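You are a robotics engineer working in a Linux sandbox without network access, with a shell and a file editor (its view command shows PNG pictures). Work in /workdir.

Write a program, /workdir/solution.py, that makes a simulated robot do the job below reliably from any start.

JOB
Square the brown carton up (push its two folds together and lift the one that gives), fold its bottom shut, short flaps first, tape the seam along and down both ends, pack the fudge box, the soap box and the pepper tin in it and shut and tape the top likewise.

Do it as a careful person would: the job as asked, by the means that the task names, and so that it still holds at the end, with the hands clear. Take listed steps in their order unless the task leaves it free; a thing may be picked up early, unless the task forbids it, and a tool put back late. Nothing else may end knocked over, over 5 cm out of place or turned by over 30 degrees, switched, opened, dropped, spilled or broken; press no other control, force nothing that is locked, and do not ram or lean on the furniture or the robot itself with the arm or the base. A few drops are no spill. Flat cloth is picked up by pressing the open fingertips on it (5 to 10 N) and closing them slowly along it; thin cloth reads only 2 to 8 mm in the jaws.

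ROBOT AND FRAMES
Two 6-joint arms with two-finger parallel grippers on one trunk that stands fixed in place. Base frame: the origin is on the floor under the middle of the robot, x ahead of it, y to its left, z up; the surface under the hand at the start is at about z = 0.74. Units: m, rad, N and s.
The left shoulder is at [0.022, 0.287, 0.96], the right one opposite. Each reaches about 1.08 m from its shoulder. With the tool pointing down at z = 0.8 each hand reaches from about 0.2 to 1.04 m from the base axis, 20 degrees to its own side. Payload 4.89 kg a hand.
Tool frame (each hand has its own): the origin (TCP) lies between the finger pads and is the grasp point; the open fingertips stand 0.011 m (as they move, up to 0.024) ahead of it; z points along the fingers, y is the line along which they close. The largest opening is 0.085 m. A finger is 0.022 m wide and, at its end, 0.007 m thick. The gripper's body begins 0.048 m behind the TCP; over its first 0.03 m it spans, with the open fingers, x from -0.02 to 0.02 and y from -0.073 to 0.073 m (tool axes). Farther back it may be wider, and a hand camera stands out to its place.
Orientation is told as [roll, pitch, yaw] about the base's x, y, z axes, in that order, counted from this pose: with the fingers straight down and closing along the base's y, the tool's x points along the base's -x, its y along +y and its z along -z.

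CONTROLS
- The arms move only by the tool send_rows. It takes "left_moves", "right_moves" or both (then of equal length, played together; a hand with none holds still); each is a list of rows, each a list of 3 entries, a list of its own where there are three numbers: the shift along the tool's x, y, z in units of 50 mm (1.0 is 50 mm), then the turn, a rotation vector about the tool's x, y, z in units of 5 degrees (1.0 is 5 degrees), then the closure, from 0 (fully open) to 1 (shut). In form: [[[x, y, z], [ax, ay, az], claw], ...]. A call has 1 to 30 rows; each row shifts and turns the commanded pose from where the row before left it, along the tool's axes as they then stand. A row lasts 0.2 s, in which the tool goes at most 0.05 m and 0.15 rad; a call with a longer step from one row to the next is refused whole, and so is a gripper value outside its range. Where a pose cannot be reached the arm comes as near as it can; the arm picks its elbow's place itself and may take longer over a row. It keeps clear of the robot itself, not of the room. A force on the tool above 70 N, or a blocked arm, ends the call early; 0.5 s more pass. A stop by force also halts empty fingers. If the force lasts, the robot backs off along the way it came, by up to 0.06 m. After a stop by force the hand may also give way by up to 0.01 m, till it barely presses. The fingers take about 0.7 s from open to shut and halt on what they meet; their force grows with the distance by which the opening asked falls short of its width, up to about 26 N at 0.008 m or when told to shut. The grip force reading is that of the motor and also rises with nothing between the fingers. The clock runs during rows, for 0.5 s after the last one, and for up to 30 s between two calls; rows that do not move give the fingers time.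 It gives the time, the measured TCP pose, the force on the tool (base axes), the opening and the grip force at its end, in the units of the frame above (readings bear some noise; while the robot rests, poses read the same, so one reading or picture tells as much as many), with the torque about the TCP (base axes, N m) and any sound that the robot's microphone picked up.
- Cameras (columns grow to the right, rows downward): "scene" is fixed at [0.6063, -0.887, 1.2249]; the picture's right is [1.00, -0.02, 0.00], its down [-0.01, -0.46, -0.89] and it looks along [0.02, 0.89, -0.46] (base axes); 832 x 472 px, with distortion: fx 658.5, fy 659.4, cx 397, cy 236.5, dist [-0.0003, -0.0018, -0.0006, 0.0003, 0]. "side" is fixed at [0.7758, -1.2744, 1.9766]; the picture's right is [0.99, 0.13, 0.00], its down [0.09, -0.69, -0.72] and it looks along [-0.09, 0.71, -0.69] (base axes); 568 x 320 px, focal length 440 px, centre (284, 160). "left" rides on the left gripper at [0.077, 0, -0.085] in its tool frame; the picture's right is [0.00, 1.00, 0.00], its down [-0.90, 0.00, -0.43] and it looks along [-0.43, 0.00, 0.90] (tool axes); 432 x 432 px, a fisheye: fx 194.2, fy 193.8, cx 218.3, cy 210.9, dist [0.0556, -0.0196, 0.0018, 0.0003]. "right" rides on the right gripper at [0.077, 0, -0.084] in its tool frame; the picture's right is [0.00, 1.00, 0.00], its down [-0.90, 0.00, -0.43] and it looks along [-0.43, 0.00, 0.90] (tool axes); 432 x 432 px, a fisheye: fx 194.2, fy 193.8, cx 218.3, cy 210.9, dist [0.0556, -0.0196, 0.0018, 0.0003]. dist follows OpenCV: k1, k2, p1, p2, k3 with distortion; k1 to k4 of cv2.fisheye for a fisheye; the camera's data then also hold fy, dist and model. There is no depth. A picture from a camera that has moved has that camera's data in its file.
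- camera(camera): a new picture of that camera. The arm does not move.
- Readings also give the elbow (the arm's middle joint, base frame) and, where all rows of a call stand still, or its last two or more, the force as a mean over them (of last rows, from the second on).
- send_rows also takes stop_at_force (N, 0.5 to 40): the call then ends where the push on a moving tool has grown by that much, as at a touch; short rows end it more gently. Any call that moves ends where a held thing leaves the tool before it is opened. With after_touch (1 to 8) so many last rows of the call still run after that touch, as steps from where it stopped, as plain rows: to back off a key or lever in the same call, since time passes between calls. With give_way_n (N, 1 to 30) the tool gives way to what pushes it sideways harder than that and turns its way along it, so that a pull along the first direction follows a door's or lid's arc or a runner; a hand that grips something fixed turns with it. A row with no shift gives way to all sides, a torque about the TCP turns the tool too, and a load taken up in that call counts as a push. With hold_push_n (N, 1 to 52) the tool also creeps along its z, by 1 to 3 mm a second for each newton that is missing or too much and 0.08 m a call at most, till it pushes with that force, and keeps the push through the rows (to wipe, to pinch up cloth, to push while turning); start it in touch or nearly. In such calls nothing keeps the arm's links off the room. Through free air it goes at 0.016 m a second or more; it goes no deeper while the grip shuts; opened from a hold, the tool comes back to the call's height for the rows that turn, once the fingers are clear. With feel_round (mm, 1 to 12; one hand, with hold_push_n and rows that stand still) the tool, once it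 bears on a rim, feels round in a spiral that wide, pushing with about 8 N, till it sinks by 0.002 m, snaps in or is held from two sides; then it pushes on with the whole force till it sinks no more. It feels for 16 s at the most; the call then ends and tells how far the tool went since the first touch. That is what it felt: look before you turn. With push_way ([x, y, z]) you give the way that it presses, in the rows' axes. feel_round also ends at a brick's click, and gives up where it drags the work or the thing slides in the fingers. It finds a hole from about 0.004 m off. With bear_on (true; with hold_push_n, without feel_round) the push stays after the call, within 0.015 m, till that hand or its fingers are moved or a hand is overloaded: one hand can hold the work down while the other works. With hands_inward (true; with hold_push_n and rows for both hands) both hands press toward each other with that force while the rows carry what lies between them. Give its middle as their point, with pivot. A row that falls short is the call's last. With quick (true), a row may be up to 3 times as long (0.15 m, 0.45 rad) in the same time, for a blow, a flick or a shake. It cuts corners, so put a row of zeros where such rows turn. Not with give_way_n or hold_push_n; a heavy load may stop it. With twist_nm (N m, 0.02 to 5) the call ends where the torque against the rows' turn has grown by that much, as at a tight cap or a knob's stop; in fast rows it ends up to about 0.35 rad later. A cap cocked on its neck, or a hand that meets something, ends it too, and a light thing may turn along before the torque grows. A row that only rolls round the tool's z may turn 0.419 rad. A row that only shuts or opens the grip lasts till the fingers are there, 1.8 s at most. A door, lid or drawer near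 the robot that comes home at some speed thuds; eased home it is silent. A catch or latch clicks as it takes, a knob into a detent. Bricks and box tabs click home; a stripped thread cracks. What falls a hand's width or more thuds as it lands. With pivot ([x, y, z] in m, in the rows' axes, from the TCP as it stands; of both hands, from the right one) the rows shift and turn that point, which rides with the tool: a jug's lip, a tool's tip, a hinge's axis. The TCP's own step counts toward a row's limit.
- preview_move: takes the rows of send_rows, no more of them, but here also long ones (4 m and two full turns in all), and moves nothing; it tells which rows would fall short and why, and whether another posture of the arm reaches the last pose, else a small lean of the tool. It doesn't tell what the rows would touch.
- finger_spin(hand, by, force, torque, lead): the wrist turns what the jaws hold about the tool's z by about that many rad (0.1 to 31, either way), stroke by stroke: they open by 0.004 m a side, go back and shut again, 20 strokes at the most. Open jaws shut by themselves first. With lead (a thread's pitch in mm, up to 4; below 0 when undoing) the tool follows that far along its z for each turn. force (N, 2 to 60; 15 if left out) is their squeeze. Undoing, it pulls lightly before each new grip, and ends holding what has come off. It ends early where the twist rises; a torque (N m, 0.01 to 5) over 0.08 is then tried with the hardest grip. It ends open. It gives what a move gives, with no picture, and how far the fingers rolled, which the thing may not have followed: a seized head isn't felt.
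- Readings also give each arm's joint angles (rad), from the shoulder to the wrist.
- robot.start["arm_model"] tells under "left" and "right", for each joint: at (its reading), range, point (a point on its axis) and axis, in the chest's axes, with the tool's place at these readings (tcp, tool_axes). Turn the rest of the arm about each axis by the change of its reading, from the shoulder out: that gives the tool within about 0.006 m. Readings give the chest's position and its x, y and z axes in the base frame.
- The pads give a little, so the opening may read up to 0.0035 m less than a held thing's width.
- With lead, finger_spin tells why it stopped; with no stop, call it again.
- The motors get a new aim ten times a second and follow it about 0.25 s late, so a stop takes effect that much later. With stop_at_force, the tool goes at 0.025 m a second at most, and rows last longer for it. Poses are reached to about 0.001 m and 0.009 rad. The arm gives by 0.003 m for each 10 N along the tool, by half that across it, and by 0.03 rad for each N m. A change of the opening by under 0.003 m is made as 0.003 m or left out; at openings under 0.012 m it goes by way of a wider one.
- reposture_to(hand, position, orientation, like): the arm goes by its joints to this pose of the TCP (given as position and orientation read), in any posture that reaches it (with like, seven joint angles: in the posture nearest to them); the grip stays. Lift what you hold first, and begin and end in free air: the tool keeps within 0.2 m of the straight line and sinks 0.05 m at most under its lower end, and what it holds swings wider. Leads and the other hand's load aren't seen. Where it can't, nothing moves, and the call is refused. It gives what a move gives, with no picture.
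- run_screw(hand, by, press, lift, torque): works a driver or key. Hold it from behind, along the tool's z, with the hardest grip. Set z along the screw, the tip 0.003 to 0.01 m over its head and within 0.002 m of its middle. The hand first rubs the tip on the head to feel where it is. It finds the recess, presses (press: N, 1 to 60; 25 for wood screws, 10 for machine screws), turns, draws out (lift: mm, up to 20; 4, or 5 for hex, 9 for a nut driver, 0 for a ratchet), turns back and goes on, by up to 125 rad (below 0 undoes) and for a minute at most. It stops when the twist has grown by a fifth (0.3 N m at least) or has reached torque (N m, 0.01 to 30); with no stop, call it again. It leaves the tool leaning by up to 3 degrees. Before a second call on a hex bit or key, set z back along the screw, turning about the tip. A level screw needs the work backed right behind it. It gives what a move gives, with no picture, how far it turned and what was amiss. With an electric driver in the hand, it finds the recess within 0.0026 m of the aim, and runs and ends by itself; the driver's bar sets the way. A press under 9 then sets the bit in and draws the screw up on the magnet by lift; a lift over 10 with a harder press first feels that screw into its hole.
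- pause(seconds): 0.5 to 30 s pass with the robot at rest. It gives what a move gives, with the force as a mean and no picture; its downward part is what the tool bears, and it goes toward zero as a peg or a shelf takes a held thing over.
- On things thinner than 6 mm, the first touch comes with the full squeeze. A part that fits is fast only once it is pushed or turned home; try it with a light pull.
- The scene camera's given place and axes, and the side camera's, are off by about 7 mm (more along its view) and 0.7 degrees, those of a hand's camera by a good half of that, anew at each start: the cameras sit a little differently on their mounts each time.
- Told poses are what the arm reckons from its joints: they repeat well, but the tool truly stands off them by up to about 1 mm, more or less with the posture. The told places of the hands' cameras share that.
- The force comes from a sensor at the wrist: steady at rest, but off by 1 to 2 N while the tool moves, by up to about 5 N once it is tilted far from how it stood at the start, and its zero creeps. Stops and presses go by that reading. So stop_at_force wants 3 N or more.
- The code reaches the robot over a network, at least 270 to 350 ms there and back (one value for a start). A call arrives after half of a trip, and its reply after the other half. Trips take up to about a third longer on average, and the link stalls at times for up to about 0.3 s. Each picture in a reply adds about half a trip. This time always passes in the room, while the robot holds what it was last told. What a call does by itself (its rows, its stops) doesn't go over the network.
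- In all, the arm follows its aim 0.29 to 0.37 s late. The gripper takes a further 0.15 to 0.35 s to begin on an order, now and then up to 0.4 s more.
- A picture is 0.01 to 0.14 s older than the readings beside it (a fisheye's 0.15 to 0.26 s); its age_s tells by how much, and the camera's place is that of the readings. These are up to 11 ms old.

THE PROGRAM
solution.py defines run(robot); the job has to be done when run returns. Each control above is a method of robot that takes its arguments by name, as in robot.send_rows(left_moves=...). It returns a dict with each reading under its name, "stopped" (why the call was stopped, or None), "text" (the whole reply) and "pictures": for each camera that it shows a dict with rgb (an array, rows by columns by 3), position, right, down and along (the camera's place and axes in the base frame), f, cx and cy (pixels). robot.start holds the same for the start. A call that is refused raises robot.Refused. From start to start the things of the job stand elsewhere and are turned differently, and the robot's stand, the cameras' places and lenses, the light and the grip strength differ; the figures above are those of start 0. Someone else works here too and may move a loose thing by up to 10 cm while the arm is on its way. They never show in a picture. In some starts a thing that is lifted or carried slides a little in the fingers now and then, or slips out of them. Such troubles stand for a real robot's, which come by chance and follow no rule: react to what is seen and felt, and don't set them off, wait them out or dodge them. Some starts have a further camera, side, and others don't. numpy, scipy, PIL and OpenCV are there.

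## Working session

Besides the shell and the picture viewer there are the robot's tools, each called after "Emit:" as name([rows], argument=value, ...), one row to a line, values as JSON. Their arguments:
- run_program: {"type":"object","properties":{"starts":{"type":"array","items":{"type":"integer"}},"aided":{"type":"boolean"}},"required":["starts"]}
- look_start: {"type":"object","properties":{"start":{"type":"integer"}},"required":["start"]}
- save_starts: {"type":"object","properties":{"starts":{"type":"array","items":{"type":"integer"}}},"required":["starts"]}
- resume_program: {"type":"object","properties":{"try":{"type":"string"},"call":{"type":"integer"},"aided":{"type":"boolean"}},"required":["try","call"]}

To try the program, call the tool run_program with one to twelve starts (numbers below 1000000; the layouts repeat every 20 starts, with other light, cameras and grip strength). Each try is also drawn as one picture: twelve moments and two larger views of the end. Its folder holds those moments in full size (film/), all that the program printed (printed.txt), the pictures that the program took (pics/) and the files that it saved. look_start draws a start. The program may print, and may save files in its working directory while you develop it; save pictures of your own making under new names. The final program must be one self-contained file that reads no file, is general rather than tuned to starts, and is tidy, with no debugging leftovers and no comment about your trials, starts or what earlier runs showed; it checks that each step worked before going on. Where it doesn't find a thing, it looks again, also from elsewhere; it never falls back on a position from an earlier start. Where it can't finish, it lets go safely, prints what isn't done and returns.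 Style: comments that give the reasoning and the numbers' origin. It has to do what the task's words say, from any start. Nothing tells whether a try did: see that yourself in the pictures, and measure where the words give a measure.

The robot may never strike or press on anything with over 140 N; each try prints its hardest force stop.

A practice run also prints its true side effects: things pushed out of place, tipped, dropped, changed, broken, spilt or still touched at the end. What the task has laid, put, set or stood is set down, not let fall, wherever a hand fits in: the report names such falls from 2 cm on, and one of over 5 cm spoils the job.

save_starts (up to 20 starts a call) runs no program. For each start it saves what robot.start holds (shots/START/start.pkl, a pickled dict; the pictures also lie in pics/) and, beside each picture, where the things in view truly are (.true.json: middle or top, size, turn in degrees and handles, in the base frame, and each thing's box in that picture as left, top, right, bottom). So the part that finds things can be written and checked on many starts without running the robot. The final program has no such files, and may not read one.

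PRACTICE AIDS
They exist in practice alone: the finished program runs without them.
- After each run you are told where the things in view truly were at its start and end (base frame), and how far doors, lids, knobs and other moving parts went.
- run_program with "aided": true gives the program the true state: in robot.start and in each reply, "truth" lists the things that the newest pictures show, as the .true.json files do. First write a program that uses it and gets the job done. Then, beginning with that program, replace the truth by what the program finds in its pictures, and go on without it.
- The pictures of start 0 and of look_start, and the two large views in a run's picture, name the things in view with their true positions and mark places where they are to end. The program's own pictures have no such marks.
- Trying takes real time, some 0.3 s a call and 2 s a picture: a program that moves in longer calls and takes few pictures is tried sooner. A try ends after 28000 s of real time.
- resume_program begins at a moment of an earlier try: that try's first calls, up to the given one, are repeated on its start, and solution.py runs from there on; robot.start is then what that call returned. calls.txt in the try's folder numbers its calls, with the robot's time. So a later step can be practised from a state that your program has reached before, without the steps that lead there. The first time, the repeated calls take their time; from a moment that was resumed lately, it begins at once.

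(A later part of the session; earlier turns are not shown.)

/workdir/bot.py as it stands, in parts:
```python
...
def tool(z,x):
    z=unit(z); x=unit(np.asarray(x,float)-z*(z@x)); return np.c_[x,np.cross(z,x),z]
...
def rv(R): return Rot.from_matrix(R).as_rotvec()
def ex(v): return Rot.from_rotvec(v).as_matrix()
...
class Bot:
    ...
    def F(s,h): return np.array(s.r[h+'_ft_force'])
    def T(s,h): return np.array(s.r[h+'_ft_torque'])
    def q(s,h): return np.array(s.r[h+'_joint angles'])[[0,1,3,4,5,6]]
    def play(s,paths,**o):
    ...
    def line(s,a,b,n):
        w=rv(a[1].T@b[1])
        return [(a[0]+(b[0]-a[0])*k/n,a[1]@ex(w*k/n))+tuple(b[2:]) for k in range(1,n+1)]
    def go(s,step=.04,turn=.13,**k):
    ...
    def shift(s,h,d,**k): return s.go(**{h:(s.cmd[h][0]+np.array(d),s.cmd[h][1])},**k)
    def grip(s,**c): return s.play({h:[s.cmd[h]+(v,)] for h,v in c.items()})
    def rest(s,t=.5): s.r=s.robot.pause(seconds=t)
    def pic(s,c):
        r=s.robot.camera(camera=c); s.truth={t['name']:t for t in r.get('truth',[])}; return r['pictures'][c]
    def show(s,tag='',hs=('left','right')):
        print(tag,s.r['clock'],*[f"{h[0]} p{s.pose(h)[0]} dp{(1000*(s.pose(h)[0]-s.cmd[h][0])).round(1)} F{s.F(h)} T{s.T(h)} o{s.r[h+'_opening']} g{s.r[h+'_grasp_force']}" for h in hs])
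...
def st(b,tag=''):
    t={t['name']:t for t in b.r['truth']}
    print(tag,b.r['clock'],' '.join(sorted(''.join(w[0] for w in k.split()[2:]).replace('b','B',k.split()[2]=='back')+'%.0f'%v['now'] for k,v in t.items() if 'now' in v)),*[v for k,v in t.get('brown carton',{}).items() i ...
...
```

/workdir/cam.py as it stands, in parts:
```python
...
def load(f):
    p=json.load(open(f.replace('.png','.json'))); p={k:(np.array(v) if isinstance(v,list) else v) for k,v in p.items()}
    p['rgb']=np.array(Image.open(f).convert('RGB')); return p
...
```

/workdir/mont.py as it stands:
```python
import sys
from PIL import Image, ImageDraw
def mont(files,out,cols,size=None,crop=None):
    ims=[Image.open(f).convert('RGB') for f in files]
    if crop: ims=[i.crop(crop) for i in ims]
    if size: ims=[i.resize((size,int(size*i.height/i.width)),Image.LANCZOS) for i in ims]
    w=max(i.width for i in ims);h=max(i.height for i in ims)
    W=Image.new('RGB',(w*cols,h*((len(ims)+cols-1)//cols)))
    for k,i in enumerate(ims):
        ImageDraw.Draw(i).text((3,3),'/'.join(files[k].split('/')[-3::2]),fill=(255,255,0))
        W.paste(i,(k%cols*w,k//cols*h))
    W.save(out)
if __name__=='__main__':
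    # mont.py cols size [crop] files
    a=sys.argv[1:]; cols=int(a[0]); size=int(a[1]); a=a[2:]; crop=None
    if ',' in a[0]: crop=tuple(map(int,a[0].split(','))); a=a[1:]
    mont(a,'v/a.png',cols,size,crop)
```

View /workdir/v/a.png

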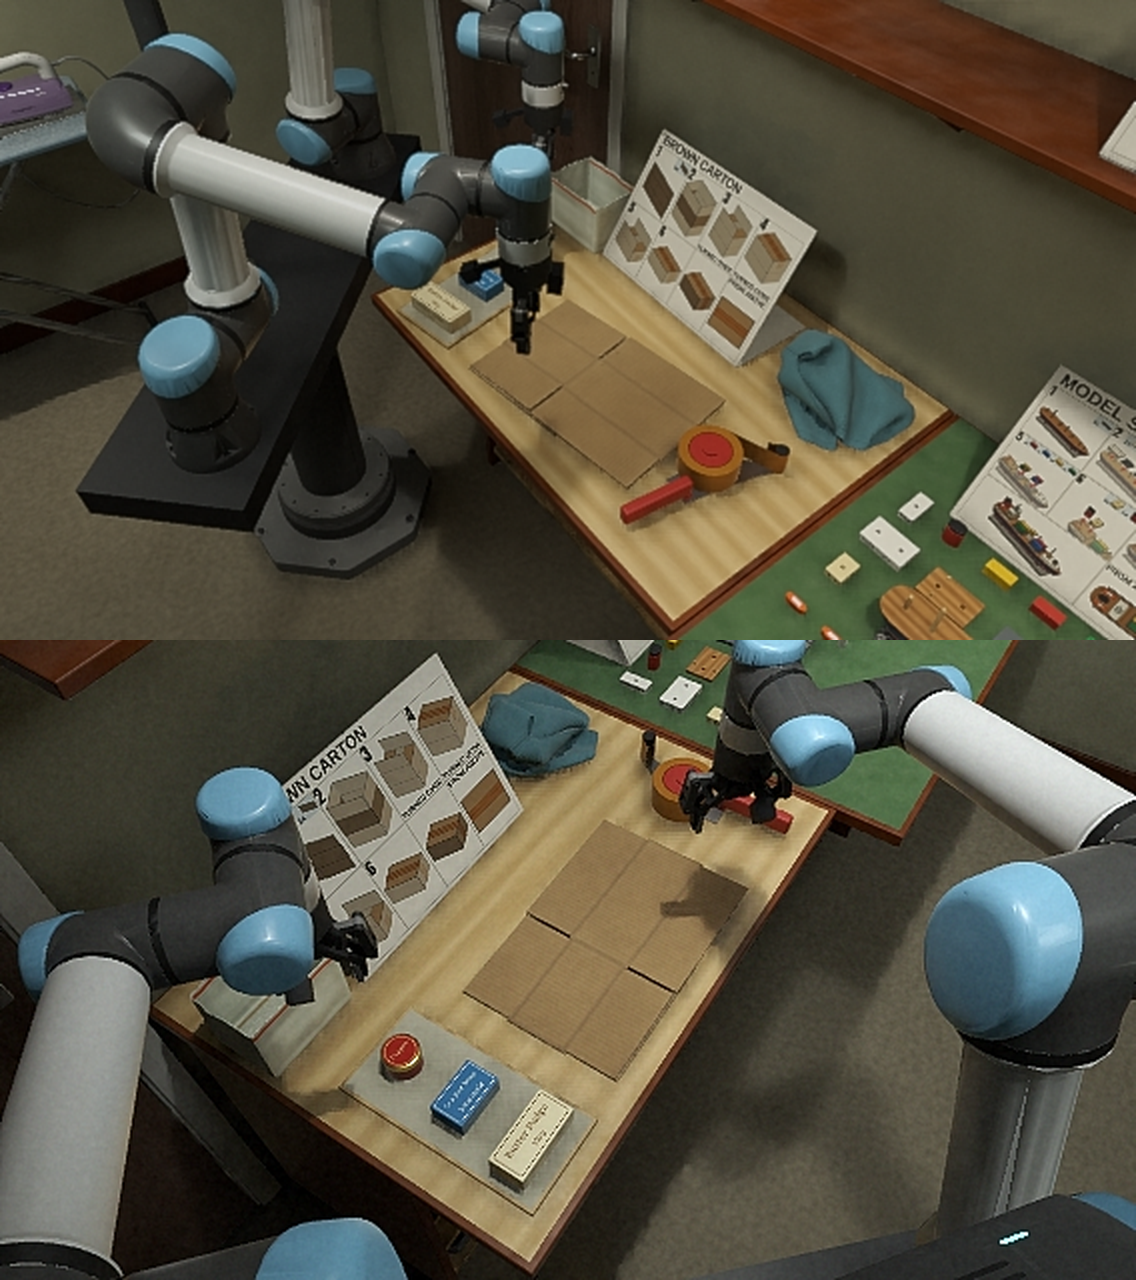

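View /workdir/v/b.png

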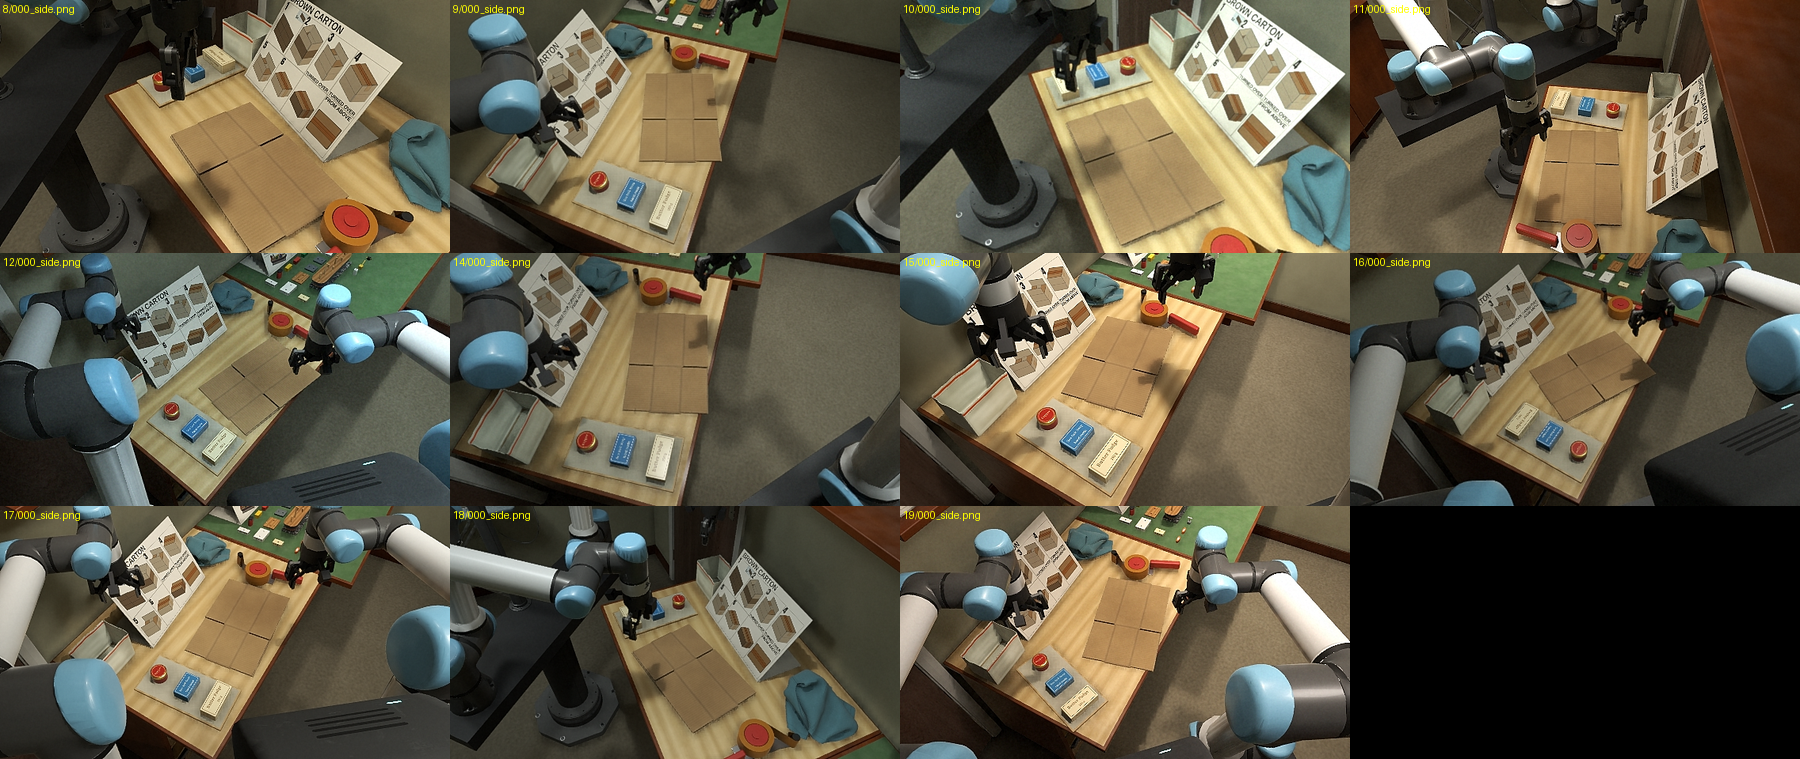

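```bash
cd /workdir; cat > t1.py <<'E'
import numpy as np
from cam import *
from bot import *
a=np.radians(-45); X=np.array([np.cos(a),np.sin(a),0]); Y=np.cross(Z,X); T=np.array([X,Y,Z])
def ray(p,u,v): return p['position'],p['along']+p['right']*(u/2-p['cx'])/p['f']+p['down']*(v/2-p['cy'])/p['f']
def on(p,u,v,z): o,d=ray(p,u,v); return T@(o+d*(z-o[2])/d[2])
p0=load('shots/0/pics/000_side.png'); p13=load('shots/13/pics/000_side.png')
print('0',on(p0,372,296,.74),on(p0,672,632,.74),on(p0,958,414,.74))
print('13',on(p13,533,1268-640,.74),on(p13,835,812-640,.74),on(p13,152,1008-640,.74))
for z in (1.3,1.35,1.4,1.45,1.5): print(z,on(p0,708,2,z),on(p0,1136,210,z),on(p13,66,699-640,z),on(p13,55,686-640,z))
E
python t1.py
```

```text
0 [0.1269 0.1487 0.74  ] [1.0547 0.1453 0.74  ] [1.0623 0.8423 0.74  ]
13 [0.0681 0.2628 0.74  ] [0.9873 0.2608 0.74  ] [0.0682 0.9478 0.74  ]
1.3 [0.4005 0.767  1.3   ] [1.1743 0.7716 1.3   ] [0.154  0.8434 1.3   ] [0.1607 0.8677 1.3   ]
1.35 [0.4781 0.6842 1.35  ] [1.1946 0.6885 1.35  ] [0.1273 0.7749 1.35  ] [0.1334 0.7971 1.35  ]
1.4 [0.5556 0.6015 1.4   ] [1.215  0.6054 1.4   ] [0.1007 0.7065 1.4   ] [0.1062 0.7265 1.4   ]
1.45 [0.6331 0.5188 1.45  ] [1.2353 0.5224 1.45  ] [0.074 0.638 1.45 ] [0.0789 0.6558 1.45  ]
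1.5 [0.7107 0.436  1.5   ] [1.2557 0.4393 1.5   ] [0.0473 0.5695 1.5   ] [0.0516 0.5852 1.5   ]
```

```bash
cd /workdir
cat > ex.py <<'E'
from bot import *
a=np.radians(-45); X=np.array([np.cos(a),np.sin(a),0]); Y=np.cross(Z,X)
def tip(c): return np.interp(c,[0,.45,1],[.011,.0212,.024])
def centre(b):
    t={t['name']:t for t in b.r['truth']}
    return (np.array(t['brown carton left wall']['centre'])+t['brown carton right wall']['centre'])/2
def flap(C,out,half,hz,ph,lean,r=.062,dz=0):
    p=np.radians(ph); be=np.radians(lean); d=np.cos(p)*Z-np.sin(p)*out; n=np.cos(p)*out+np.sin(p)*Z
    R=tool(-Z*np.cos(be)-out*np.sin(be),out)
    e=C+out*half+Z*(hz+dz)+r*d+n*(.002+.011*abs(R[:,0]@n))
    return e-R[:,2]*.0212,R,.45
def short(C,ph,dz=0): return {h:flap(C,sg*X,.1218,.0465,ph,np.interp(ph,[0,60,110,140],[0,10,10,0]),dz=dz) for h,sg in (('left',-1),('right',1))}
def long_(C,ph,dz=0): return {h:flap(C,sg*Y,.0868,.0505,ph,np.interp(ph,[0,60,90],[0,14,16]),r=.058,dz=dz) for h,sg in (('left',1),('right',-1))}
def sw(b,f,C,a0,a1,**k):
    L=[f(C,a) for a in np.linspace(a0,a1,int(abs(a1-a0)/6)+2)[1:]]
    ok=b.play({h:[l[h] for l in L] for h in L[0]},**k); st(b,a1); return ok
Rt=tool(np.array([1,0,-1.]),np.array([1,0,1.])); pt=np.array([-.052,-.017,0.002]); roll=np.array([.141,-.054,0])
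def gp(r,th):
    # roller middle at r; th: nose turned from straight down toward +X
    t=np.radians(th); w=-Y; u=np.cos(t)*-Z+np.sin(t)*X; G=np.c_[u,np.cross(w,u),w]
    return r+G@(pt-roll),G@Rt
E
cat > solution.py <<'E'
import sys; sys.path.insert(0,'/workdir')
from ex import *
def run(robot):
    b=Bot(robot)
    b.pic('side'); b.rest(); C=centre(b)
    b.go(**short(C,130),step=.005); sw(b,short,C,130,152); b.rest(8); sw(b,short,C,152,100); b.go(**short(C,70,dz=.01),step=.015); st(b,'rest')
    b.go(**short(C,60,dz=.12))
    L=long_(C,-15,dz=.06)
    b.go(left=[(C+.21*Z-.08*X+.06*Y,tool(-Z,Y-X)),L['left']],right=[(C+.21*Z+.08*X-.06*Y,tool(-Z,X-Y)),L['right']])
    b.go(**long_(C,-15),step=.02)
    if not sw(b,long_,C,-15,45,stop_at_force=15): return
    if not sw(b,long_,C,45,88,stop_at_force=15): return
    sw(b,long_,C,88,92); b.pic('side'); b.rest(8); sw(b,long_,C,92,40)
    b.go(**long_(C,20,dz=.07)); st(b,'free')
    R=tool(-Z*np.cos(.17)+X*np.sin(.17),-X)
    g=np.array([0.936,-0.301,0.769]); G=np.c_[Y,-X,Z]
    b.go(right=[(C+.2*Z+.25*X-.12*Y,tool(-Z,X)),(g+G@pt+.15*Z,G@Rt,.4)],left=(C+.16*Z-.02*X,R,0))
    b.pic('left'); st(b,'over')
    b.go(left=(C+(.0525+.011+.012)*Z-.02*X,R,0),step=.01); st(b,'12')
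    for k in range(5):
        b.shift('left',-.003*Z,step=.002); st(b,k)
        if b.F('left')[2]>14: break
    b.show('',['left'])
    b.go(right=(g+G@pt,G@Rt),step=.015); b.rest()
    b.grip(right=1); b.rest(); b.show('grip',['right'])
    b.shift('right',.05*Z,step=.01); b.shift('right',.18*Z,step=.03)
    b.go(right=gp(C+.18*X+.03*Z,-10),turn=.08); b.rest(1); b.show('down'); print(b.q('right'))
    b.pic('right'); b.pic('left'); b.pic('scene'); b.pic('side')
E
```

```text
(no output)
```

Emit:
resume_program(try="012_start13", call=57, aided=true)

```text
start 13: the program ran to its end; ended at 222 s after 38 calls; force stops 0; side effects: carton back bottom is still touched; carton front bottom is still touched; picture: runs/015_start13/film.png
truly, at the start (base frame, m): brown carton middle [0.633, -0.018, 0.742], turned -45.0 degrees; fudge box middle [0.385, 0.103, 0.767], turned -45.0 degrees; brown carton inside top [0.601, -0.049, 0.828], turned -45.0 degrees; soap box middle [0.463, 0.18, 0.766], turned -45.0 degrees; pepper tin middle [0.541, 0.258, 0.768], turned -45.0 degrees; brown carton back bottom flap middle [0.687, -0.204, 0.752], turned to 0.0 degrees (shut 90.0, open 0.0); brown carton right bottom flap middle [0.714, -0.226, 0.745], turned to -0.0 degrees (shut 90.0, open 0.0); brown carton back wall middle [0.753, -0.138, 0.752], turned to 178.0 degrees (shut 90.0, open 0.0); open gear bag middle [0.654, 0.421, 0.794]; brown carton back top flap middle [0.819, -0.071, 0.752], turned to 0.0 degrees (shut 90.0, open 0.0); brown carton front bottom flap middle [0.567, -0.084, 0.742], turned to 0.0 degrees (shut 90.0, open 0.0); narrow board middle [0.463, 0.18, 0.744], turned -45.0 degrees; brown carton left bottom flap middle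 [0.544, -0.056, 0.749], turned to 0.0 degrees (shut 90.0, open 0.0); red tape gun middle [0.936, -0.301, 0.769], turned 45.0 degrees; brown carton left wall middle [0.608, 0.007, 0.749], turned to 2.0 degrees (shut 90.0, open 0.0); brown carton front top flap middle [0.699, 0.049, 0.742], turned to 0.0 degrees (shut 90.0, open 0.0)
truly, at the end (base frame, m): brown carton middle [0.604, -0.097, 0.876], turned -45.0 degrees; fudge box middle [0.385, 0.103, 0.767], turned -45.0 degrees; brown carton inside top [0.665, -0.035, 0.921], turned -45.0 degrees; soap box middle [0.463, 0.18, 0.766], turned -45.0 degrees; pepper tin middle [0.541, 0.258, 0.768], turned -45.0 degrees; brown carton front bottom flap middle [0.634, -0.066, 0.93], turned to 86.6 degrees (shut 90.0, open 0.0); brown carton back bottom flap middle [0.696, -0.004, 0.929], turned to 87.2 degrees (shut 90.0, open 0.0); brown carton left bottom flap middle [0.609, 0.02, 0.922], turned to 92.2 degrees (shut 90.0, open 0.0); brown carton right bottom flap middle [0.721, -0.091, 0.921], turned to 92.7 degrees (shut 90.0, open 0.0); brown carton back wall middle [0.726, 0.026, 0.876], turned to 90.1 degrees (shut 90.0, open 0.0); brown carton left wall middle [0.578, 0.05, 0.876], turned to 89.9 degrees (shut 90.0, open 0.0); brown carton right wall middle [0.751, -0.121, 0.876], turned to 89.9 degrees (shut 90.0, open 0.0); brown carton front top flap middle [0.604, -0.097, 0.783], turned to 0.3 degrees (shut 90.0, open 0.0); brown carton left top flap middle [0.578, 0.05, 0.786], turned to -0.0 degrees (shut 90.0, open 0.0); brown carton right top flap middle [0.751, -0.121, 0.787], turned to -0.0 degrees (shut 90.0, open 0.0); narrow board middle [0.463, 0.18, 0.744], turned -45.0 degrees
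truly, parts that move: brown carton back bottom flap turns from 90 (shut) to 0 (open) degrees: 0 at the start, 0 to 89.5 on the way, 87.2 at the end; brown carton right bottom flap turns from 90 (shut) to 0 (open) degrees: -0 at the start, -0 to 153 on the way, 92.7 at the end; brown carton back wall turns from 90 (shut) to 0 (open) degrees: 178 at the start, 90 to 178 on the way, 90.1 at the end; brown carton back top flap turns from 90 (shut) to 0 (open) degrees: 0 at the start, 0 to 1 on the way, 0.9 at the end; brown carton front bottom flap turns from 90 (shut) to 0 (open) degrees: 0 at the start, 0 to 89.6 on the way, 86.6 at the end; brown carton left bottom flap turns from 90 (shut) to 0 (open) degrees: 0 at the start, 0 to 152.1 on the way, 92.2 at the end; brown carton left wall turns from 90 (shut) to 0 (open) degrees: 2 at the start, 2 to 90 on the way, 89.9 at the end; brown carton front top flap turns from 90 (shut) to 0 (open) degrees: 0 at the start, 0 to 0.4 on the way, 0.3 at the end
1, 0.876] -45.0 90 FL [ 0.  -0.6 -0.9] FR [ 0.2  0.4 -0.8]
45 166.6 Bbf45 Btf1 Bw90 fbf41 ftf0 lbf92 ltf-0 lw90 rbf93 rtf-0 rw90 [0.604, -0.097, 0.876] -45.0 90 FL [3.8 5.  1.9] FR [-4.7 -5.2  1.4]
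88 169.5 Bbf85 Btf1 Bw90 fbf85 ftf0 lbf92 ltf-0 lw90 rbf93 rtf-0 rw90 [0.604, -0.097, 0.876] -45.0 90 FL [0.9 3.7 5.7] FR [-2.4 -3.6  5.6]
92 170.6 Bbf89 Btf1 Bw90 fbf88 ftf0 lbf92 ltf-0 lw90 rbf93 rtf-0 rw90 [0.604, -0.097, 0.876] -45.0 90 FL [2.3 2.4 5.4] FR [-1.6 -3.5  6.2]
40 182.7 Bbf52 Btf1 Bw90 fbf53 ftf0 lbf92 ltf-0 lw90 rbf93 rtf-0 rw90 [0.604, -0.097, 0.876] -45.0 90 FL [-0.5  0.2  0.1] FR [ 0.1 -0.5 -0.7]
free 184.3 Bbf52 Btf1 Bw90 fbf53 ftf0 lbf92 ltf-0 lw90 rbf93 rtf-0 rw90 [0.604, -0.097, 0.876] -45.0 90 FL [-0.2  0.1 -0.2] FR [ 0.   0.1 -0.4]
  ! 189.2 ['right hand out of reach, approached as far as the arm can: row 20 (row 20: joint 6 at its end (1 is at the shoulder); short by 0.0']
over 189.2 Bbf52 Btf1 Bw90 fbf53 ftf0 lbf92 ltf-0 lw90 rbf93 rw90 [0.604, -0.097, 0.876] -45.0 90 FL [-0.1 -0.6  0.4] FR [ 0.1 -0.8 -1. ]
12 192.5 Bbf72 Btf1 Bw90 fbf70 ftf0 lbf92 ltf-0 lw90 rbf93 rtf-0 rw90 [0.604, -0.097, 0.876] -45.0 90 FL [-0.6 -0.1  7.3] FR [-0.1 -0.8 -0.5]
0 193.9 Bbf76 Btf1 Bw90 fbf73 ftf0 lbf92 ltf-0 lw90 rbf93 rtf-0 rw90 [0.604, -0.097, 0.876] -45.0 90 FL [-0.7  0.4  7.9] FR [-0.1 -0.9 -0.6]
1 195.2 Bbf78 Btf1 Bw90 fbf76 ftf0 lbf92 ltf-0 lw90 rbf93 rtf-0 rw90 [0.604, -0.097, 0.876] -45.0 90 FL [-1.5  0.8  8.2] FR [-0.2 -0.8 -0.4]
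2 196.6 Bbf81 Btf1 Bw90 fbf79 ftf0 lbf92 ltf-0 lw90 rbf93 rtf-0 rw90 [0.604, -0.097, 0.876] -45.0 90 FL [-1.4  0.5  8.9] FR [-0.2 -0.9 -0.8]
3 198.0 Bbf84 Btf1 Bw90 fbf83 ftf0 lbf92 ltf-0 lw90 rbf93 rtf-0 rw90 [0.604, -0.097, 0.876] -45.0 90 FL [-1.3  0.4  9.8] FR [-0.1 -0.8 -0.3]
4 199.4 Bbf86 Btf1 Bw90 fbf86 ftf0 lbf92 ltf-0 lw90 rbf93 rtf-0 rw90 [0.604, -0.097, 0.876] -45.0 90 FL [-0.2 -0.9  9.9] FR [ 0.  -0.9 -0.6]
 199.4 l p[ 0.648  -0.0241  0.9416] dp[ 0.6 -0.2  5.1] F[-0.2 -0.9  9.9] T[0.08 0.13 0.  ] o0.0878 g4.7
  ! 200.5 ['right hand out of reach, approached as far as the arm can: row 1 (row 1: joint 6 at its end (1 is at the shoulder); short by 0.011']
grip 205.3 r p[ 0.8227 -0.3204  1.0063] dp[-0.3 -0.1  0.2] F[-0.2 -0.8 -0.7] T[ 0.13 -0.06  0.06] o0.0 g28.4
down 219.7 l p[ 0.6477 -0.0244  0.9413] dp[ 0.3 -0.5  4.8] F[ 0.3 -0.9  9.4] T[0.09 0.08 0.01] o0.0878 g4.5 r p[ 0.8365 -0.2169  1.0895] dp[-0.3 -0.7 -0.1] F[ 0.  -1.6 -1.6] T[ 0.35 -0.15  0.11] o0.0 g28.3
[-0.108  0.501  1.379  2.337  0.892 -0.658]
```

```bash
cd /workdir; cat runs/015_start13/calls.txt | tail -40 | tr '\n' ';'; head -12 runs/015_start13/printed.txt | cut -c1-200; cat > t1.py <<'E'
import pickle,numpy as np
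from ex import *
S=pickle.load(open('shots/13/start.pkl','rb'))
for h in ('left','right'):
    A=Arm(S,h); print(A.rng.T); print(A.at); print(A.pt)
A=Arm(S,'right'); A.rng=A.rng*3
C=np.array([0.665,-0.035,0.876])
q=A.at
g=np.array([0.936,-0.301,0.769]); G=np.c_[Y,-X,Z]
def go(a,b):
    global q
    for p in Bot.line(None,a,b,15): q,e=A.ik(p[0],p[1],q)
    print(q,e)
P=[A.fk(q)[:2],short(C,60,.12)['right'][:2],long_(C,20,.07)['right'][:2],(C+.2*Z+.25*X-.12*Y,tool(-Z,X)),(g+G@pt+.15*Z,G@Rt),gp(C+.18*X+.03*Z,-10),gp(C+.06*Z,20),gp(C-.135*X+.0*Z,55)]
for a,b in zip(P,P[1:]): go(a,b)
E
python t1.py
```

```text
56 137.0 s send_rows;57 137.3 s camera;58 137.8 s camera;59 139.2 s pause;60 140.8 s send_rows;61 142.6 s send_rows;62 151.4 s pause;63 154.2 s send_rows;64 155.8 s send_rows;65 157.5 s send_rows;66 161.3 s send_rows;67 163.1 s send_rows;68 166.6 s send_rows;69 169.5 s send_rows;70 170.6 s send_rows;71 170.9 s camera;72 179.9 s pause;73 182.7 s send_rows;74 184.3 s send_rows;75 189.2 s send_rows;76 189.6 s camera;77 192.5 s send_rows;78 193.9 s send_rows;79 195.2 s send_rows;80 196.6 s send_rows;81 198.0 s send_rows;82 199.4 s send_rows;83 200.5 s send_rows;84 201.8 s pause;85 204.0 s send_rows;86 205.3 s pause;87 207.5 s send_rows;88 209.7 s send_rows;89 216.7 s send_rows;90 217.8 s send_rows;91 219.7 s pause;92 219.9 s camera;93 220.4 s camera;94 220.9 s camera;95 221.4 s camera;152 142.6 Bbf0 Btf0 Bw90 fbf0 ftf0 lbf152 ltf-0 lw90 rbf153 rtf-0 rw90 [0.6, -0.099, 0.876] -45.0 90 FL [ 1.3 -1.6  3. ] FR [-1.9  1.2  2.5]
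100 154.2 Bbf0 Btf0 Bw90 fbf0 ftf0 lbf101 ltf-0 lw90 rbf102 rtf-0 rw90 [0.6, -0.1, 0.876] -45.0 90 FL [-0.4 -0.4  0.5] FR [0.4 0.6 0.3]
rest 155.8 Bbf0 Btf0 Bw90 fbf0 ftf0 lbf92 ltf-0 lw90 rbf93 rtf-0 rw90 [0.6, -0.1, 0.876] -45.0 90 FL [ 0.  -0.6 -0.9] FR [ 0.2  0.4 -0.8]
45 166.6 Bbf45 Btf1 Bw90 fbf41 ftf0 lbf92 ltf-0 lw90 rbf93 rtf-0 rw90 [0.604, -0.097, 0.876] -45.0 90 FL [3.8 5.  1.9] FR [-4.7 -5.2  1.4]
88 169.5 Bbf85 Btf1 Bw90 fbf85 ftf0 lbf92 ltf-0 lw90 rbf93 rtf-0 rw90 [0.604, -0.097, 0.876] -45.0 90 FL [0.9 3.7 5.7] FR [-2.4 -3.6  5.6]
92 170.6 Bbf89 Btf1 Bw90 fbf88 ftf0 lbf92 ltf-0 lw90 rbf93 rtf-0 rw90 [0.604, -0.097, 0.876] -45.0 90 FL [2.3 2.4 5.4] FR [-1.6 -3.5  6.2]
40 182.7 Bbf52 Btf1 Bw90 fbf53 ftf0 lbf92 ltf-0 lw90 rbf93 rtf-0 rw90 [0.604, -0.097, 0.876] -45.0 90 FL [-0.5  0.2  0.1] FR [ 0.1 -0.5 -0.7]
free 184.3 Bbf52 Btf1 Bw90 fbf53 ftf0 lbf92 ltf-0 lw90 rbf93 rtf-0 rw90 [0.604, -0.097, 0.876] -45.0 90 FL [-0.2  0.1 -0.2] FR [ 0.   0.1 -0.4]
  ! 189.2 ['right hand out of reach, approached as far as the arm can: row 20 (row 20: joint 6 at its end (1 is at the shoulder); short by 0.0']
over 189.2 Bbf52 Btf1 Bw90 fbf53 ftf0 lbf92 ltf-0 lw90 rbf93 rw90 [0.604, -0.097, 0.876] -45.0 90 FL [-0.1 -0.6  0.4] FR [ 0.1 -0.8 -1. ]
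12 192.5 Bbf72 Btf1 Bw90 fbf70 ftf0 lbf92 ltf-0 lw90 rbf93 rtf-0 rw90 [0.604, -0.097, 0.876] -45.0 90 FL [-0.6 -0.1  7.3] FR [-0.1 -0.8 -0.5]
0 193.9 Bbf76 Btf1 Bw90 fbf73 ftf0 lbf92 ltf-0 lw90 rbf93 rtf-0 rw90 [0.604, -0.097, 0.876] -45.0 90 FL [-0.7  0.4  7.9] FR [-0.1 -0.9 -0.6]
[[-2.9671 -1.6581  0.0349 -1.1519 -2.9671 -3.0543]
 [ 2.9671  1.9548  2.8623  4.7648  2.9671  3.0543]]
[-0.064  -0.0499  1.9214  1.8708  1.5703 -0.0642]
[[0.0601 0.4199 0.9599]
 [0.0689 0.2822 0.9599]
 [0.0394 0.4116 1.3844]
 [0.413  0.4355 1.2683]
 [0.4211 0.3088 1.2682]
 [0.5209 0.3151 1.1682]]
[[-2.9671 -1.6581  0.0349 -1.1519 -2.9671 -3.0543]
 [ 2.9671  1.9548  2.8623  4.7648  2.9671  3.0543]]
[0.077  0.4294 1.4622 1.8921 1.5706 0.0773]
[[ 0.0601 -0.4201  0.9599]
 [ 0.0495 -0.2825  0.9599]
 [ 0.236  -0.3995  1.3463]
 [ 0.6069 -0.3709  1.2227]
 [ 0.5971 -0.2443  1.2227]
 [ 0.6968 -0.2366  1.1227]]
[ 0.2352  0.6285  0.8318  1.3685  1.4222 -2.1279] 6.092442465631326e-06
[ 0.3143  0.2815  1.4376  1.7918  1.5339 -0.4698] 1.2360851805940243e-06
[-0.0152  0.4985  1.1108  1.6094  1.5708 -2.3714] 5.818095821419627e-07
[-0.2534  0.7876  1.357   2.6141  0.9155 -4.0183] 1.0486792733892941e-05
[-0.1022  0.5085  1.3679  2.3435  0.8945 -6.9315] 7.150926766968952e-07
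[ 0.4064  0.2112  1.7781  2.8327  1.5338 -6.7915] 1.4625159566565065e-06
[ 1.008   0.5901  1.7722  3.3079  2.3761 -6.9143] 9.982064528137826e-07
```

```bash
cd /workdir; cat > kin2.py <<'E'
import numpy as np
from scipy.spatial.transform import Rotation as Rot
Z=np.array([0,0,1.])
SG={'left':-1,'right':1}
UP,FORE,SIDE,WR,TOOL=.425,.392,.127,.1,.2537
LIM=np.array([[-2.9671,-1.6581,0.0349,-1.1519,-2.9671,-3.0543],[2.9671,1.9548,2.8623,4.7648,2.9671,3.0543]])
def base(h): return np.array([.06,-.42*SG[h],.96])
def frames(h,q):
    s=SG[h]; c,n=np.cos(s*q[0]),np.sin(s*q[0]); e=np.array([c,n,0]); lat=s*np.array([-n,c,0])
    d=lambda a: np.sin(a)*e+np.cos(a)*Z
    el=base(h)+UP*d(q[1]); w1=el+FORE*d(q[1]+q[2]); g=q[1]+q[2]-q[3]
    w=d(g+np.pi/2); z=np.sin(q[4])*d(g+np.pi)+np.cos(q[4])*lat
    w2=w1+SIDE*lat; w3=w2+WR*w
    x=-w*np.cos(q[5])+s*np.cross(z,-w)*np.sin(q[5])
    return w3+TOOL*z,np.c_[x,np.cross(z,x),z],(el,w1,w2,w3,lat,w)
def fk(h,q): return frames(h,q)[:2]
def ik(h,p,R):
    s=SG[h]; z=R[:,2]; v=p-TOOL*z-base(h); r=np.hypot(v[0],v[1])
    if r<SIDE+.05: return None
    psi=np.arctan2(v[1],v[0])-s*np.arcsin(SIDE/r); e=np.array([np.cos(psi),np.sin(psi),0]); lat=s*np.array([-e[1],e[0],0])
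    g=np.arctan2(-z@e,-z[2]); w=np.cos(g)*e-np.sin(g)*Z
    v=v-WR*w; a,b=v@e,v[2]; c=(a*a+b*b-UP*UP-FORE*FORE)/(2*UP*FORE)
    if abs(c)>1: return None
    q3=np.arccos(c); q2=np.arctan2(a,b)-np.arctan2(FORE*np.sin(q3),UP+FORE*c)
    return np.array([s*psi,q2,q3,q2+q3-g,np.arccos(z@lat),np.arctan2(s*np.cross(z,-w)@R[:,0],-w@R[:,0])])
def balls(h,q):
    p,R,(el,w1,w2,w3,lat,w)=frames(h,q); z=R[:,2]
    segs=[(base(h)+.138*lat,el+.138*lat,.06,6),(el+.07*lat,el,.06,2),(el,w1,.045,9),(w1-.02*lat,w2,.047,4),(w2-.02*w,w3,.047,4),(w3-.02*z,p-.11*z,.045,5)]
    out=[np.c_[np.linspace(a,b,n),np.full(n,r)] for a,b,r,n in segs]
    out.append([np.r_[p+R@[.08,0,-.09],.025],np.r_[p+R@[0,.04,-.06],.03],np.r_[p+R@[0,-.04,-.06],.03]])
    return np.vstack(out)
def gap(a,b): return (np.linalg.norm(a[:,None,:3]-b[None,:,:3],axis=2)-a[:,None,3]-b[None,:,3]).min()
if __name__=='__main__':
    import pickle,kin
    for k in (13,0,6):
      S=pickle.load(open(f'shots/{k}/start.pkl','rb'))
      for h in ('left','right'):
        A=kin.Arm(S,h); er=[]
        for i in range(200):
            q=A.at+np.random.uniform(-.7,.7,6); p,R,_,_=A.fk(q); p2,R2=fk(h,q); q2=ik(h,p2,R2)
            er.append([*(R.T@(p-p2)),np.linalg.norm(Rot.from_matrix(R@R2.T).as_rotvec()),np.abs(q2-q).max()])
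        er=np.array(er); print(h,er.mean(0).round(4),np.abs(er).max(0).round(4))
E
python kin2.py
```

```text
Traceback (most recent call last):
  File "/workdir/kin2.py", line 41, in <module>
    er.append([*(R.T@(p-p2)),np.linalg.norm(Rot.from_matrix(R@R2.T).as_rotvec()),np.abs(q2-q).max()])
                                                                                        ~~^~
TypeError: unsupported operand type(s) for -: 'NoneType' and 'float'
```

```bash
cd /workdir; sed -i 's/q=A.at+np.random.uniform(-.7,.7,6)/q=np.array([0,.4,1.4,1.8,1.57,0])+np.random.uniform(-.7,.7,6)*[1,1,1,1,1,4]/' kin2.py; python kin2.py
```

```text
Traceback (most recent call last):
  File "/workdir/kin2.py", line 41, in <module>
    er.append([*(R.T@(p-p2)),np.linalg.norm(Rot.from_matrix(R@R2.T).as_rotvec()),np.abs(q2-q).max()])
                                                                                        ~~^~
TypeError: unsupported operand type(s) for -: 'NoneType' and 'float'
```

```bash
cd /workdir; sed -i 's/            er.append(/            if q2 is not None: er.append(/' kin2.py; python kin2.py
```

```text
left [ 0.0003 -0.0004 -0.0114  0.0001  0.    ] [0.0071 0.007  0.0161 0.0001 0.    ]
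right [ 0.0005  0.0002 -0.0118  0.0001  0.    ] [0.007  0.0068 0.0161 0.0002 0.    ]
left [-0.0004 -0.0012 -0.0116  0.0001  0.    ] [0.0071 0.0071 0.0163 0.0002 0.    ]
right [ 0.0001  0.0012 -0.0118  0.0001  0.    ] [0.007  0.0069 0.0162 0.0001 0.    ]
left [ 0.0005 -0.0002 -0.0112  0.0001  0.    ] [0.0069 0.0067 0.0159 0.0002 0.    ]
right [ 0.0001  0.0009 -0.0117  0.0002  0.    ] [0.0072 0.0072 0.0161 0.0002 0.    ]
```

```bash
cd /workdir; sed -i 's/^UP,FORE,SIDE,WR,TOOL=.*/UP,FORE,SIDE,WR,TOOL=.425,.392,.134,.1,.2421/' kin2.py; python kin2.py
```

```text
left [-0.      0.0001  0.0001  0.0001  0.    ] [0.0002 0.0003 0.0002 0.0001 0.    ]
right [-0.     -0.      0.      0.0001  0.    ] [0.0003 0.0003 0.0002 0.0002 0.    ]
left [ 0.     -0.     -0.0001  0.0001  0.    ] [0.0003 0.0003 0.0003 0.0002 0.    ]
right [-0.     -0.     -0.0002  0.0001  0.    ] [0.0003 0.0003 0.0003 0.0001 0.    ]
left [0.     0.     0.     0.0001 0.    ] [0.0003 0.0003 0.0002 0.0002 0.    ]
right [0.0001 0.0001 0.     0.0002 0.    ] [0.0003 0.0003 0.0003 0.0002 0.    ]
```

```bash
cd /workdir
cat >> bot.py <<'E'
import kin2
def travel(b,step=.04,turn=.13,**T):
    Q={h:(kin2.ik(h,*b.cmd[h]),kin2.ik(h,*T[h][:2])) for h in T}
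    n=1
    while True:
        P={h:[kin2.fk(h,q) for q in np.linspace(*Q[h],n+1)] for h in T}
        m=max(max(np.linalg.norm(u[0]-v[0])/step,np.linalg.norm(rv(u[1].T@v[1]))/turn) for p in P.values() for u,v in zip(p,p[1:]))
        if m<=1 and n>1: break
        n=max(n+1,int(n*m))
    return b.play({h:[w+tuple(T[h][2:]) for w in P[h][1:]] for h in T})
E
cat > solution.py <<'E'
import sys; sys.path.insert(0,'/workdir')
from ex import *
def run(robot):
    b=Bot(robot); b.claw['left']=0
    b.cmd['left']=(b.cmd['left'][0]-.005*Z,b.cmd['left'][1])
    b.pic('side'); b.rest(); C=centre(b); print(C)
    g=np.array([0.936,-0.301,0.769]); G=np.c_[Y,-X,Z]
    b.shift('left',-.004*Z,step=.002); st(b)
    b.shift('right',.05*Z+.05*X)
    travel(b,right=(g+G@pt+.2*Z,G@Rt,.4))
    b.go(right=(g+G@pt,G@Rt),step=.02); b.rest()
    b.grip(right=1); b.rest(); b.show('grip',['right'])
    b.shift('right',.05*Z,step=.01); b.shift('right',.18*Z,step=.03)
    travel(b,right=gp(C+.19*X+.03*Z,-10),turn=.08); b.rest(1); b.show('down'); print(b.q('right'))
    b.go(right=gp(C+.15*X+.0*Z,-10),step=.01); b.rest(1); b.show('near')
    b.pic('right'); b.pic('left'); b.pic('scene'); b.pic('side')
E
```

```text
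(no output)
```

Emit:
resume_program(try="015_start13", call=82, aided=true)

```text
start 13: the program ran to its end; ended at 244 s after 21 calls; force stops 0; side effects: carton back bottom is still touched; carton front bottom is still touched; tape gun is still touched; picture: runs/016_start13/film.png
truly, at the start (base frame, m): brown carton middle [0.633, -0.018, 0.742], turned -45.0 degrees; fudge box middle [0.385, 0.103, 0.767], turned -45.0 degrees; brown carton inside top [0.601, -0.049, 0.828], turned -45.0 degrees; soap box middle [0.463, 0.18, 0.766], turned -45.0 degrees; pepper tin middle [0.541, 0.258, 0.768], turned -45.0 degrees; brown carton back bottom flap middle [0.687, -0.204, 0.752], turned to 0.0 degrees (shut 90.0, open 0.0); brown carton right bottom flap middle [0.714, -0.226, 0.745], turned to -0.0 degrees (shut 90.0, open 0.0); brown carton back wall middle [0.753, -0.138, 0.752], turned to 178.0 degrees (shut 90.0, open 0.0); open gear bag middle [0.654, 0.421, 0.794]; brown carton back top flap middle [0.819, -0.071, 0.752], turned to 0.0 degrees (shut 90.0, open 0.0); brown carton front bottom flap middle [0.567, -0.084, 0.742], turned to 0.0 degrees (shut 90.0, open 0.0); narrow board middle [0.463, 0.18, 0.744], turned -45.0 degrees; brown carton left bottom flap middle [0.544, -0.056, 0.749], turned to 0.0 degrees (shut 90.0, open 0.0); red tape gun middle [0.936, -0.301, 0.769], turned 45.0 degrees; brown carton left wall middle [0.608, 0.007, 0.749], turned to 2.0 degrees (shut 90.0, open 0.0); brown carton front top flap middle [0.699, 0.049, 0.742], turned to 0.0 degrees (shut 90.0, open 0.0)
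truly, at the end (base frame, m): brown carton middle [0.604, -0.097, 0.876], turned -45.0 degrees; fudge box middle [0.385, 0.103, 0.767], turned -45.0 degrees; brown carton inside top [0.665, -0.036, 0.921], turned -45.0 degrees; soap box middle [0.463, 0.18, 0.766], turned -45.0 degrees; pepper tin middle [0.541, 0.258, 0.768], turned -45.0 degrees; brown carton front bottom flap middle [0.634, -0.067, 0.927], turned to 90.4 degrees (shut 90.0, open 0.0); brown carton back bottom flap middle [0.696, -0.005, 0.927], turned to 90.4 degrees (shut 90.0, open 0.0); brown carton left bottom flap middle [0.609, 0.02, 0.922], turned to 92.2 degrees (shut 90.0, open 0.0); red tape gun middle [0.827, -0.196, 1.007], turned 136.0 degrees; brown carton right bottom flap middle [0.721, -0.091, 0.921], turned to 92.7 degrees (shut 90.0, open 0.0); brown carton back wall middle [0.726, 0.026, 0.876], turned to 90.1 degrees (shut 90.0, open 0.0); brown carton left wall middle [0.579, 0.05, 0.876], turned to 89.9 degrees (shut 90.0, open 0.0); brown carton right wall middle [0.752, -0.121, 0.876], turned to 89.9 degrees (shut 90.0, open 0.0); brown carton front top flap middle [0.604, -0.097, 0.783], turned to 0.3 degrees (shut 90.0, open 0.0); brown carton left top flap middle [0.579, 0.05, 0.787], turned to -0.0 degrees (shut 90.0, open 0.0); brown carton right top flap middle [0.751, -0.121, 0.787], turned to -0.0 degrees (shut 90.0, open 0.0)
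truly, parts that move: brown carton back bottom flap turns from 90 (shut) to 0 (open) degrees: 0 at the start, 0 to 90.4 on the way, 90.4 at the end; brown carton right bottom flap turns from 90 (shut) to 0 (open) degrees: -0 at the start, -0 to 153 on the way, 92.7 at the end; brown carton back wall turns from 90 (shut) to 0 (open) degrees: 178 at the start, 90 to 178 on the way, 90.1 at the end; brown carton back top flap turns from 90 (shut) to 0 (open) degrees: 0 at the start, 0 to 1 on the way, 0.9 at the end; brown carton front bottom flap turns from 90 (shut) to 0 (open) degrees: 0 at the start, 0 to 90.4 on the way, 90.4 at the end; brown carton left bottom flap turns from 90 (shut) to 0 (open) degrees: 0 at the start, 0 to 152.1 on the way, 92.2 at the end; brown carton left wall turns from 90 (shut) to 0 (open) degrees: 2 at the start, 2 to 90 on the way, 89.9 at the end; brown carton front top flap turns from 90 (shut) to 0 (open) degrees: 0 at the start, 0 to 0.4 on the way, 0.3 at the end
[ 0.6645 -0.0355  0.876 ]
 202.7 Bbf90 Btf1 Bw90 fbf90 ftf0 lbf92 ltf-0 lw90 rbf93 rtf-0 rw90 [0.604, -0.097, 0.876] -45.0 90 FL [-1.7  1.1 12.6] FR [-0.1 -0.5 -0.4]
  ! 204.1 ['right hand out of reach, approached as far as the arm can: row 2 (row 2: joint 6 at its end (1 is at the shoulder); short by 0.036']
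grip 222.2 r p[ 0.9118 -0.3493  0.7721] dp[0.5 0.5 1.1] F[ 1.5 -0.8  2. ] T[ 0.18 -0.04  0.06] o0.022 g35.2
down 238.1 l p[ 0.6481 -0.0245  0.938 ] dp[ 0.1 -0.2  5.4] F[-1.3  1.1 12.7] T[0.07 0.16 0.  ] o0.0882 g5.5 r p[ 0.8473 -0.2216  1.0913] dp[ 0.4 -0.9  1.7] F[ 0.4 -1.8 -6.4] T[ 0.43 -0.11  0.15] o0.022 g35.1
[-0.113  0.522  1.339  2.316  0.888 -0.661]
near 242.1 l p[ 0.6482 -0.0245  0.938 ] dp[ 0.2 -0.2  5.4] F[-0.8  0.7 12.5] T[ 0.12  0.23 -0.01] o0.0882 g5.7 r p[ 0.819  -0.193   1.0612] dp[ 0.4 -0.6  1.6] F[ 0.5 -1.7 -5.7] T[ 0.35 -0.07  0.15] o0.022 g35.4
```

```bash
cd /workdir; tail -8 runs/016_start13/calls.txt | tr '\n' ';'; python mont.py 2 800 $(ls runs/016_start13/pics/*.png | tail -4)
```

```text
96 236.3 s send_rows;97 238.1 s pause;98 240.3 s send_rows;99 242.1 s pause;100 242.4 s camera;101 242.8 s camera;102 243.3 s camera;103 243.8 s camera;
```

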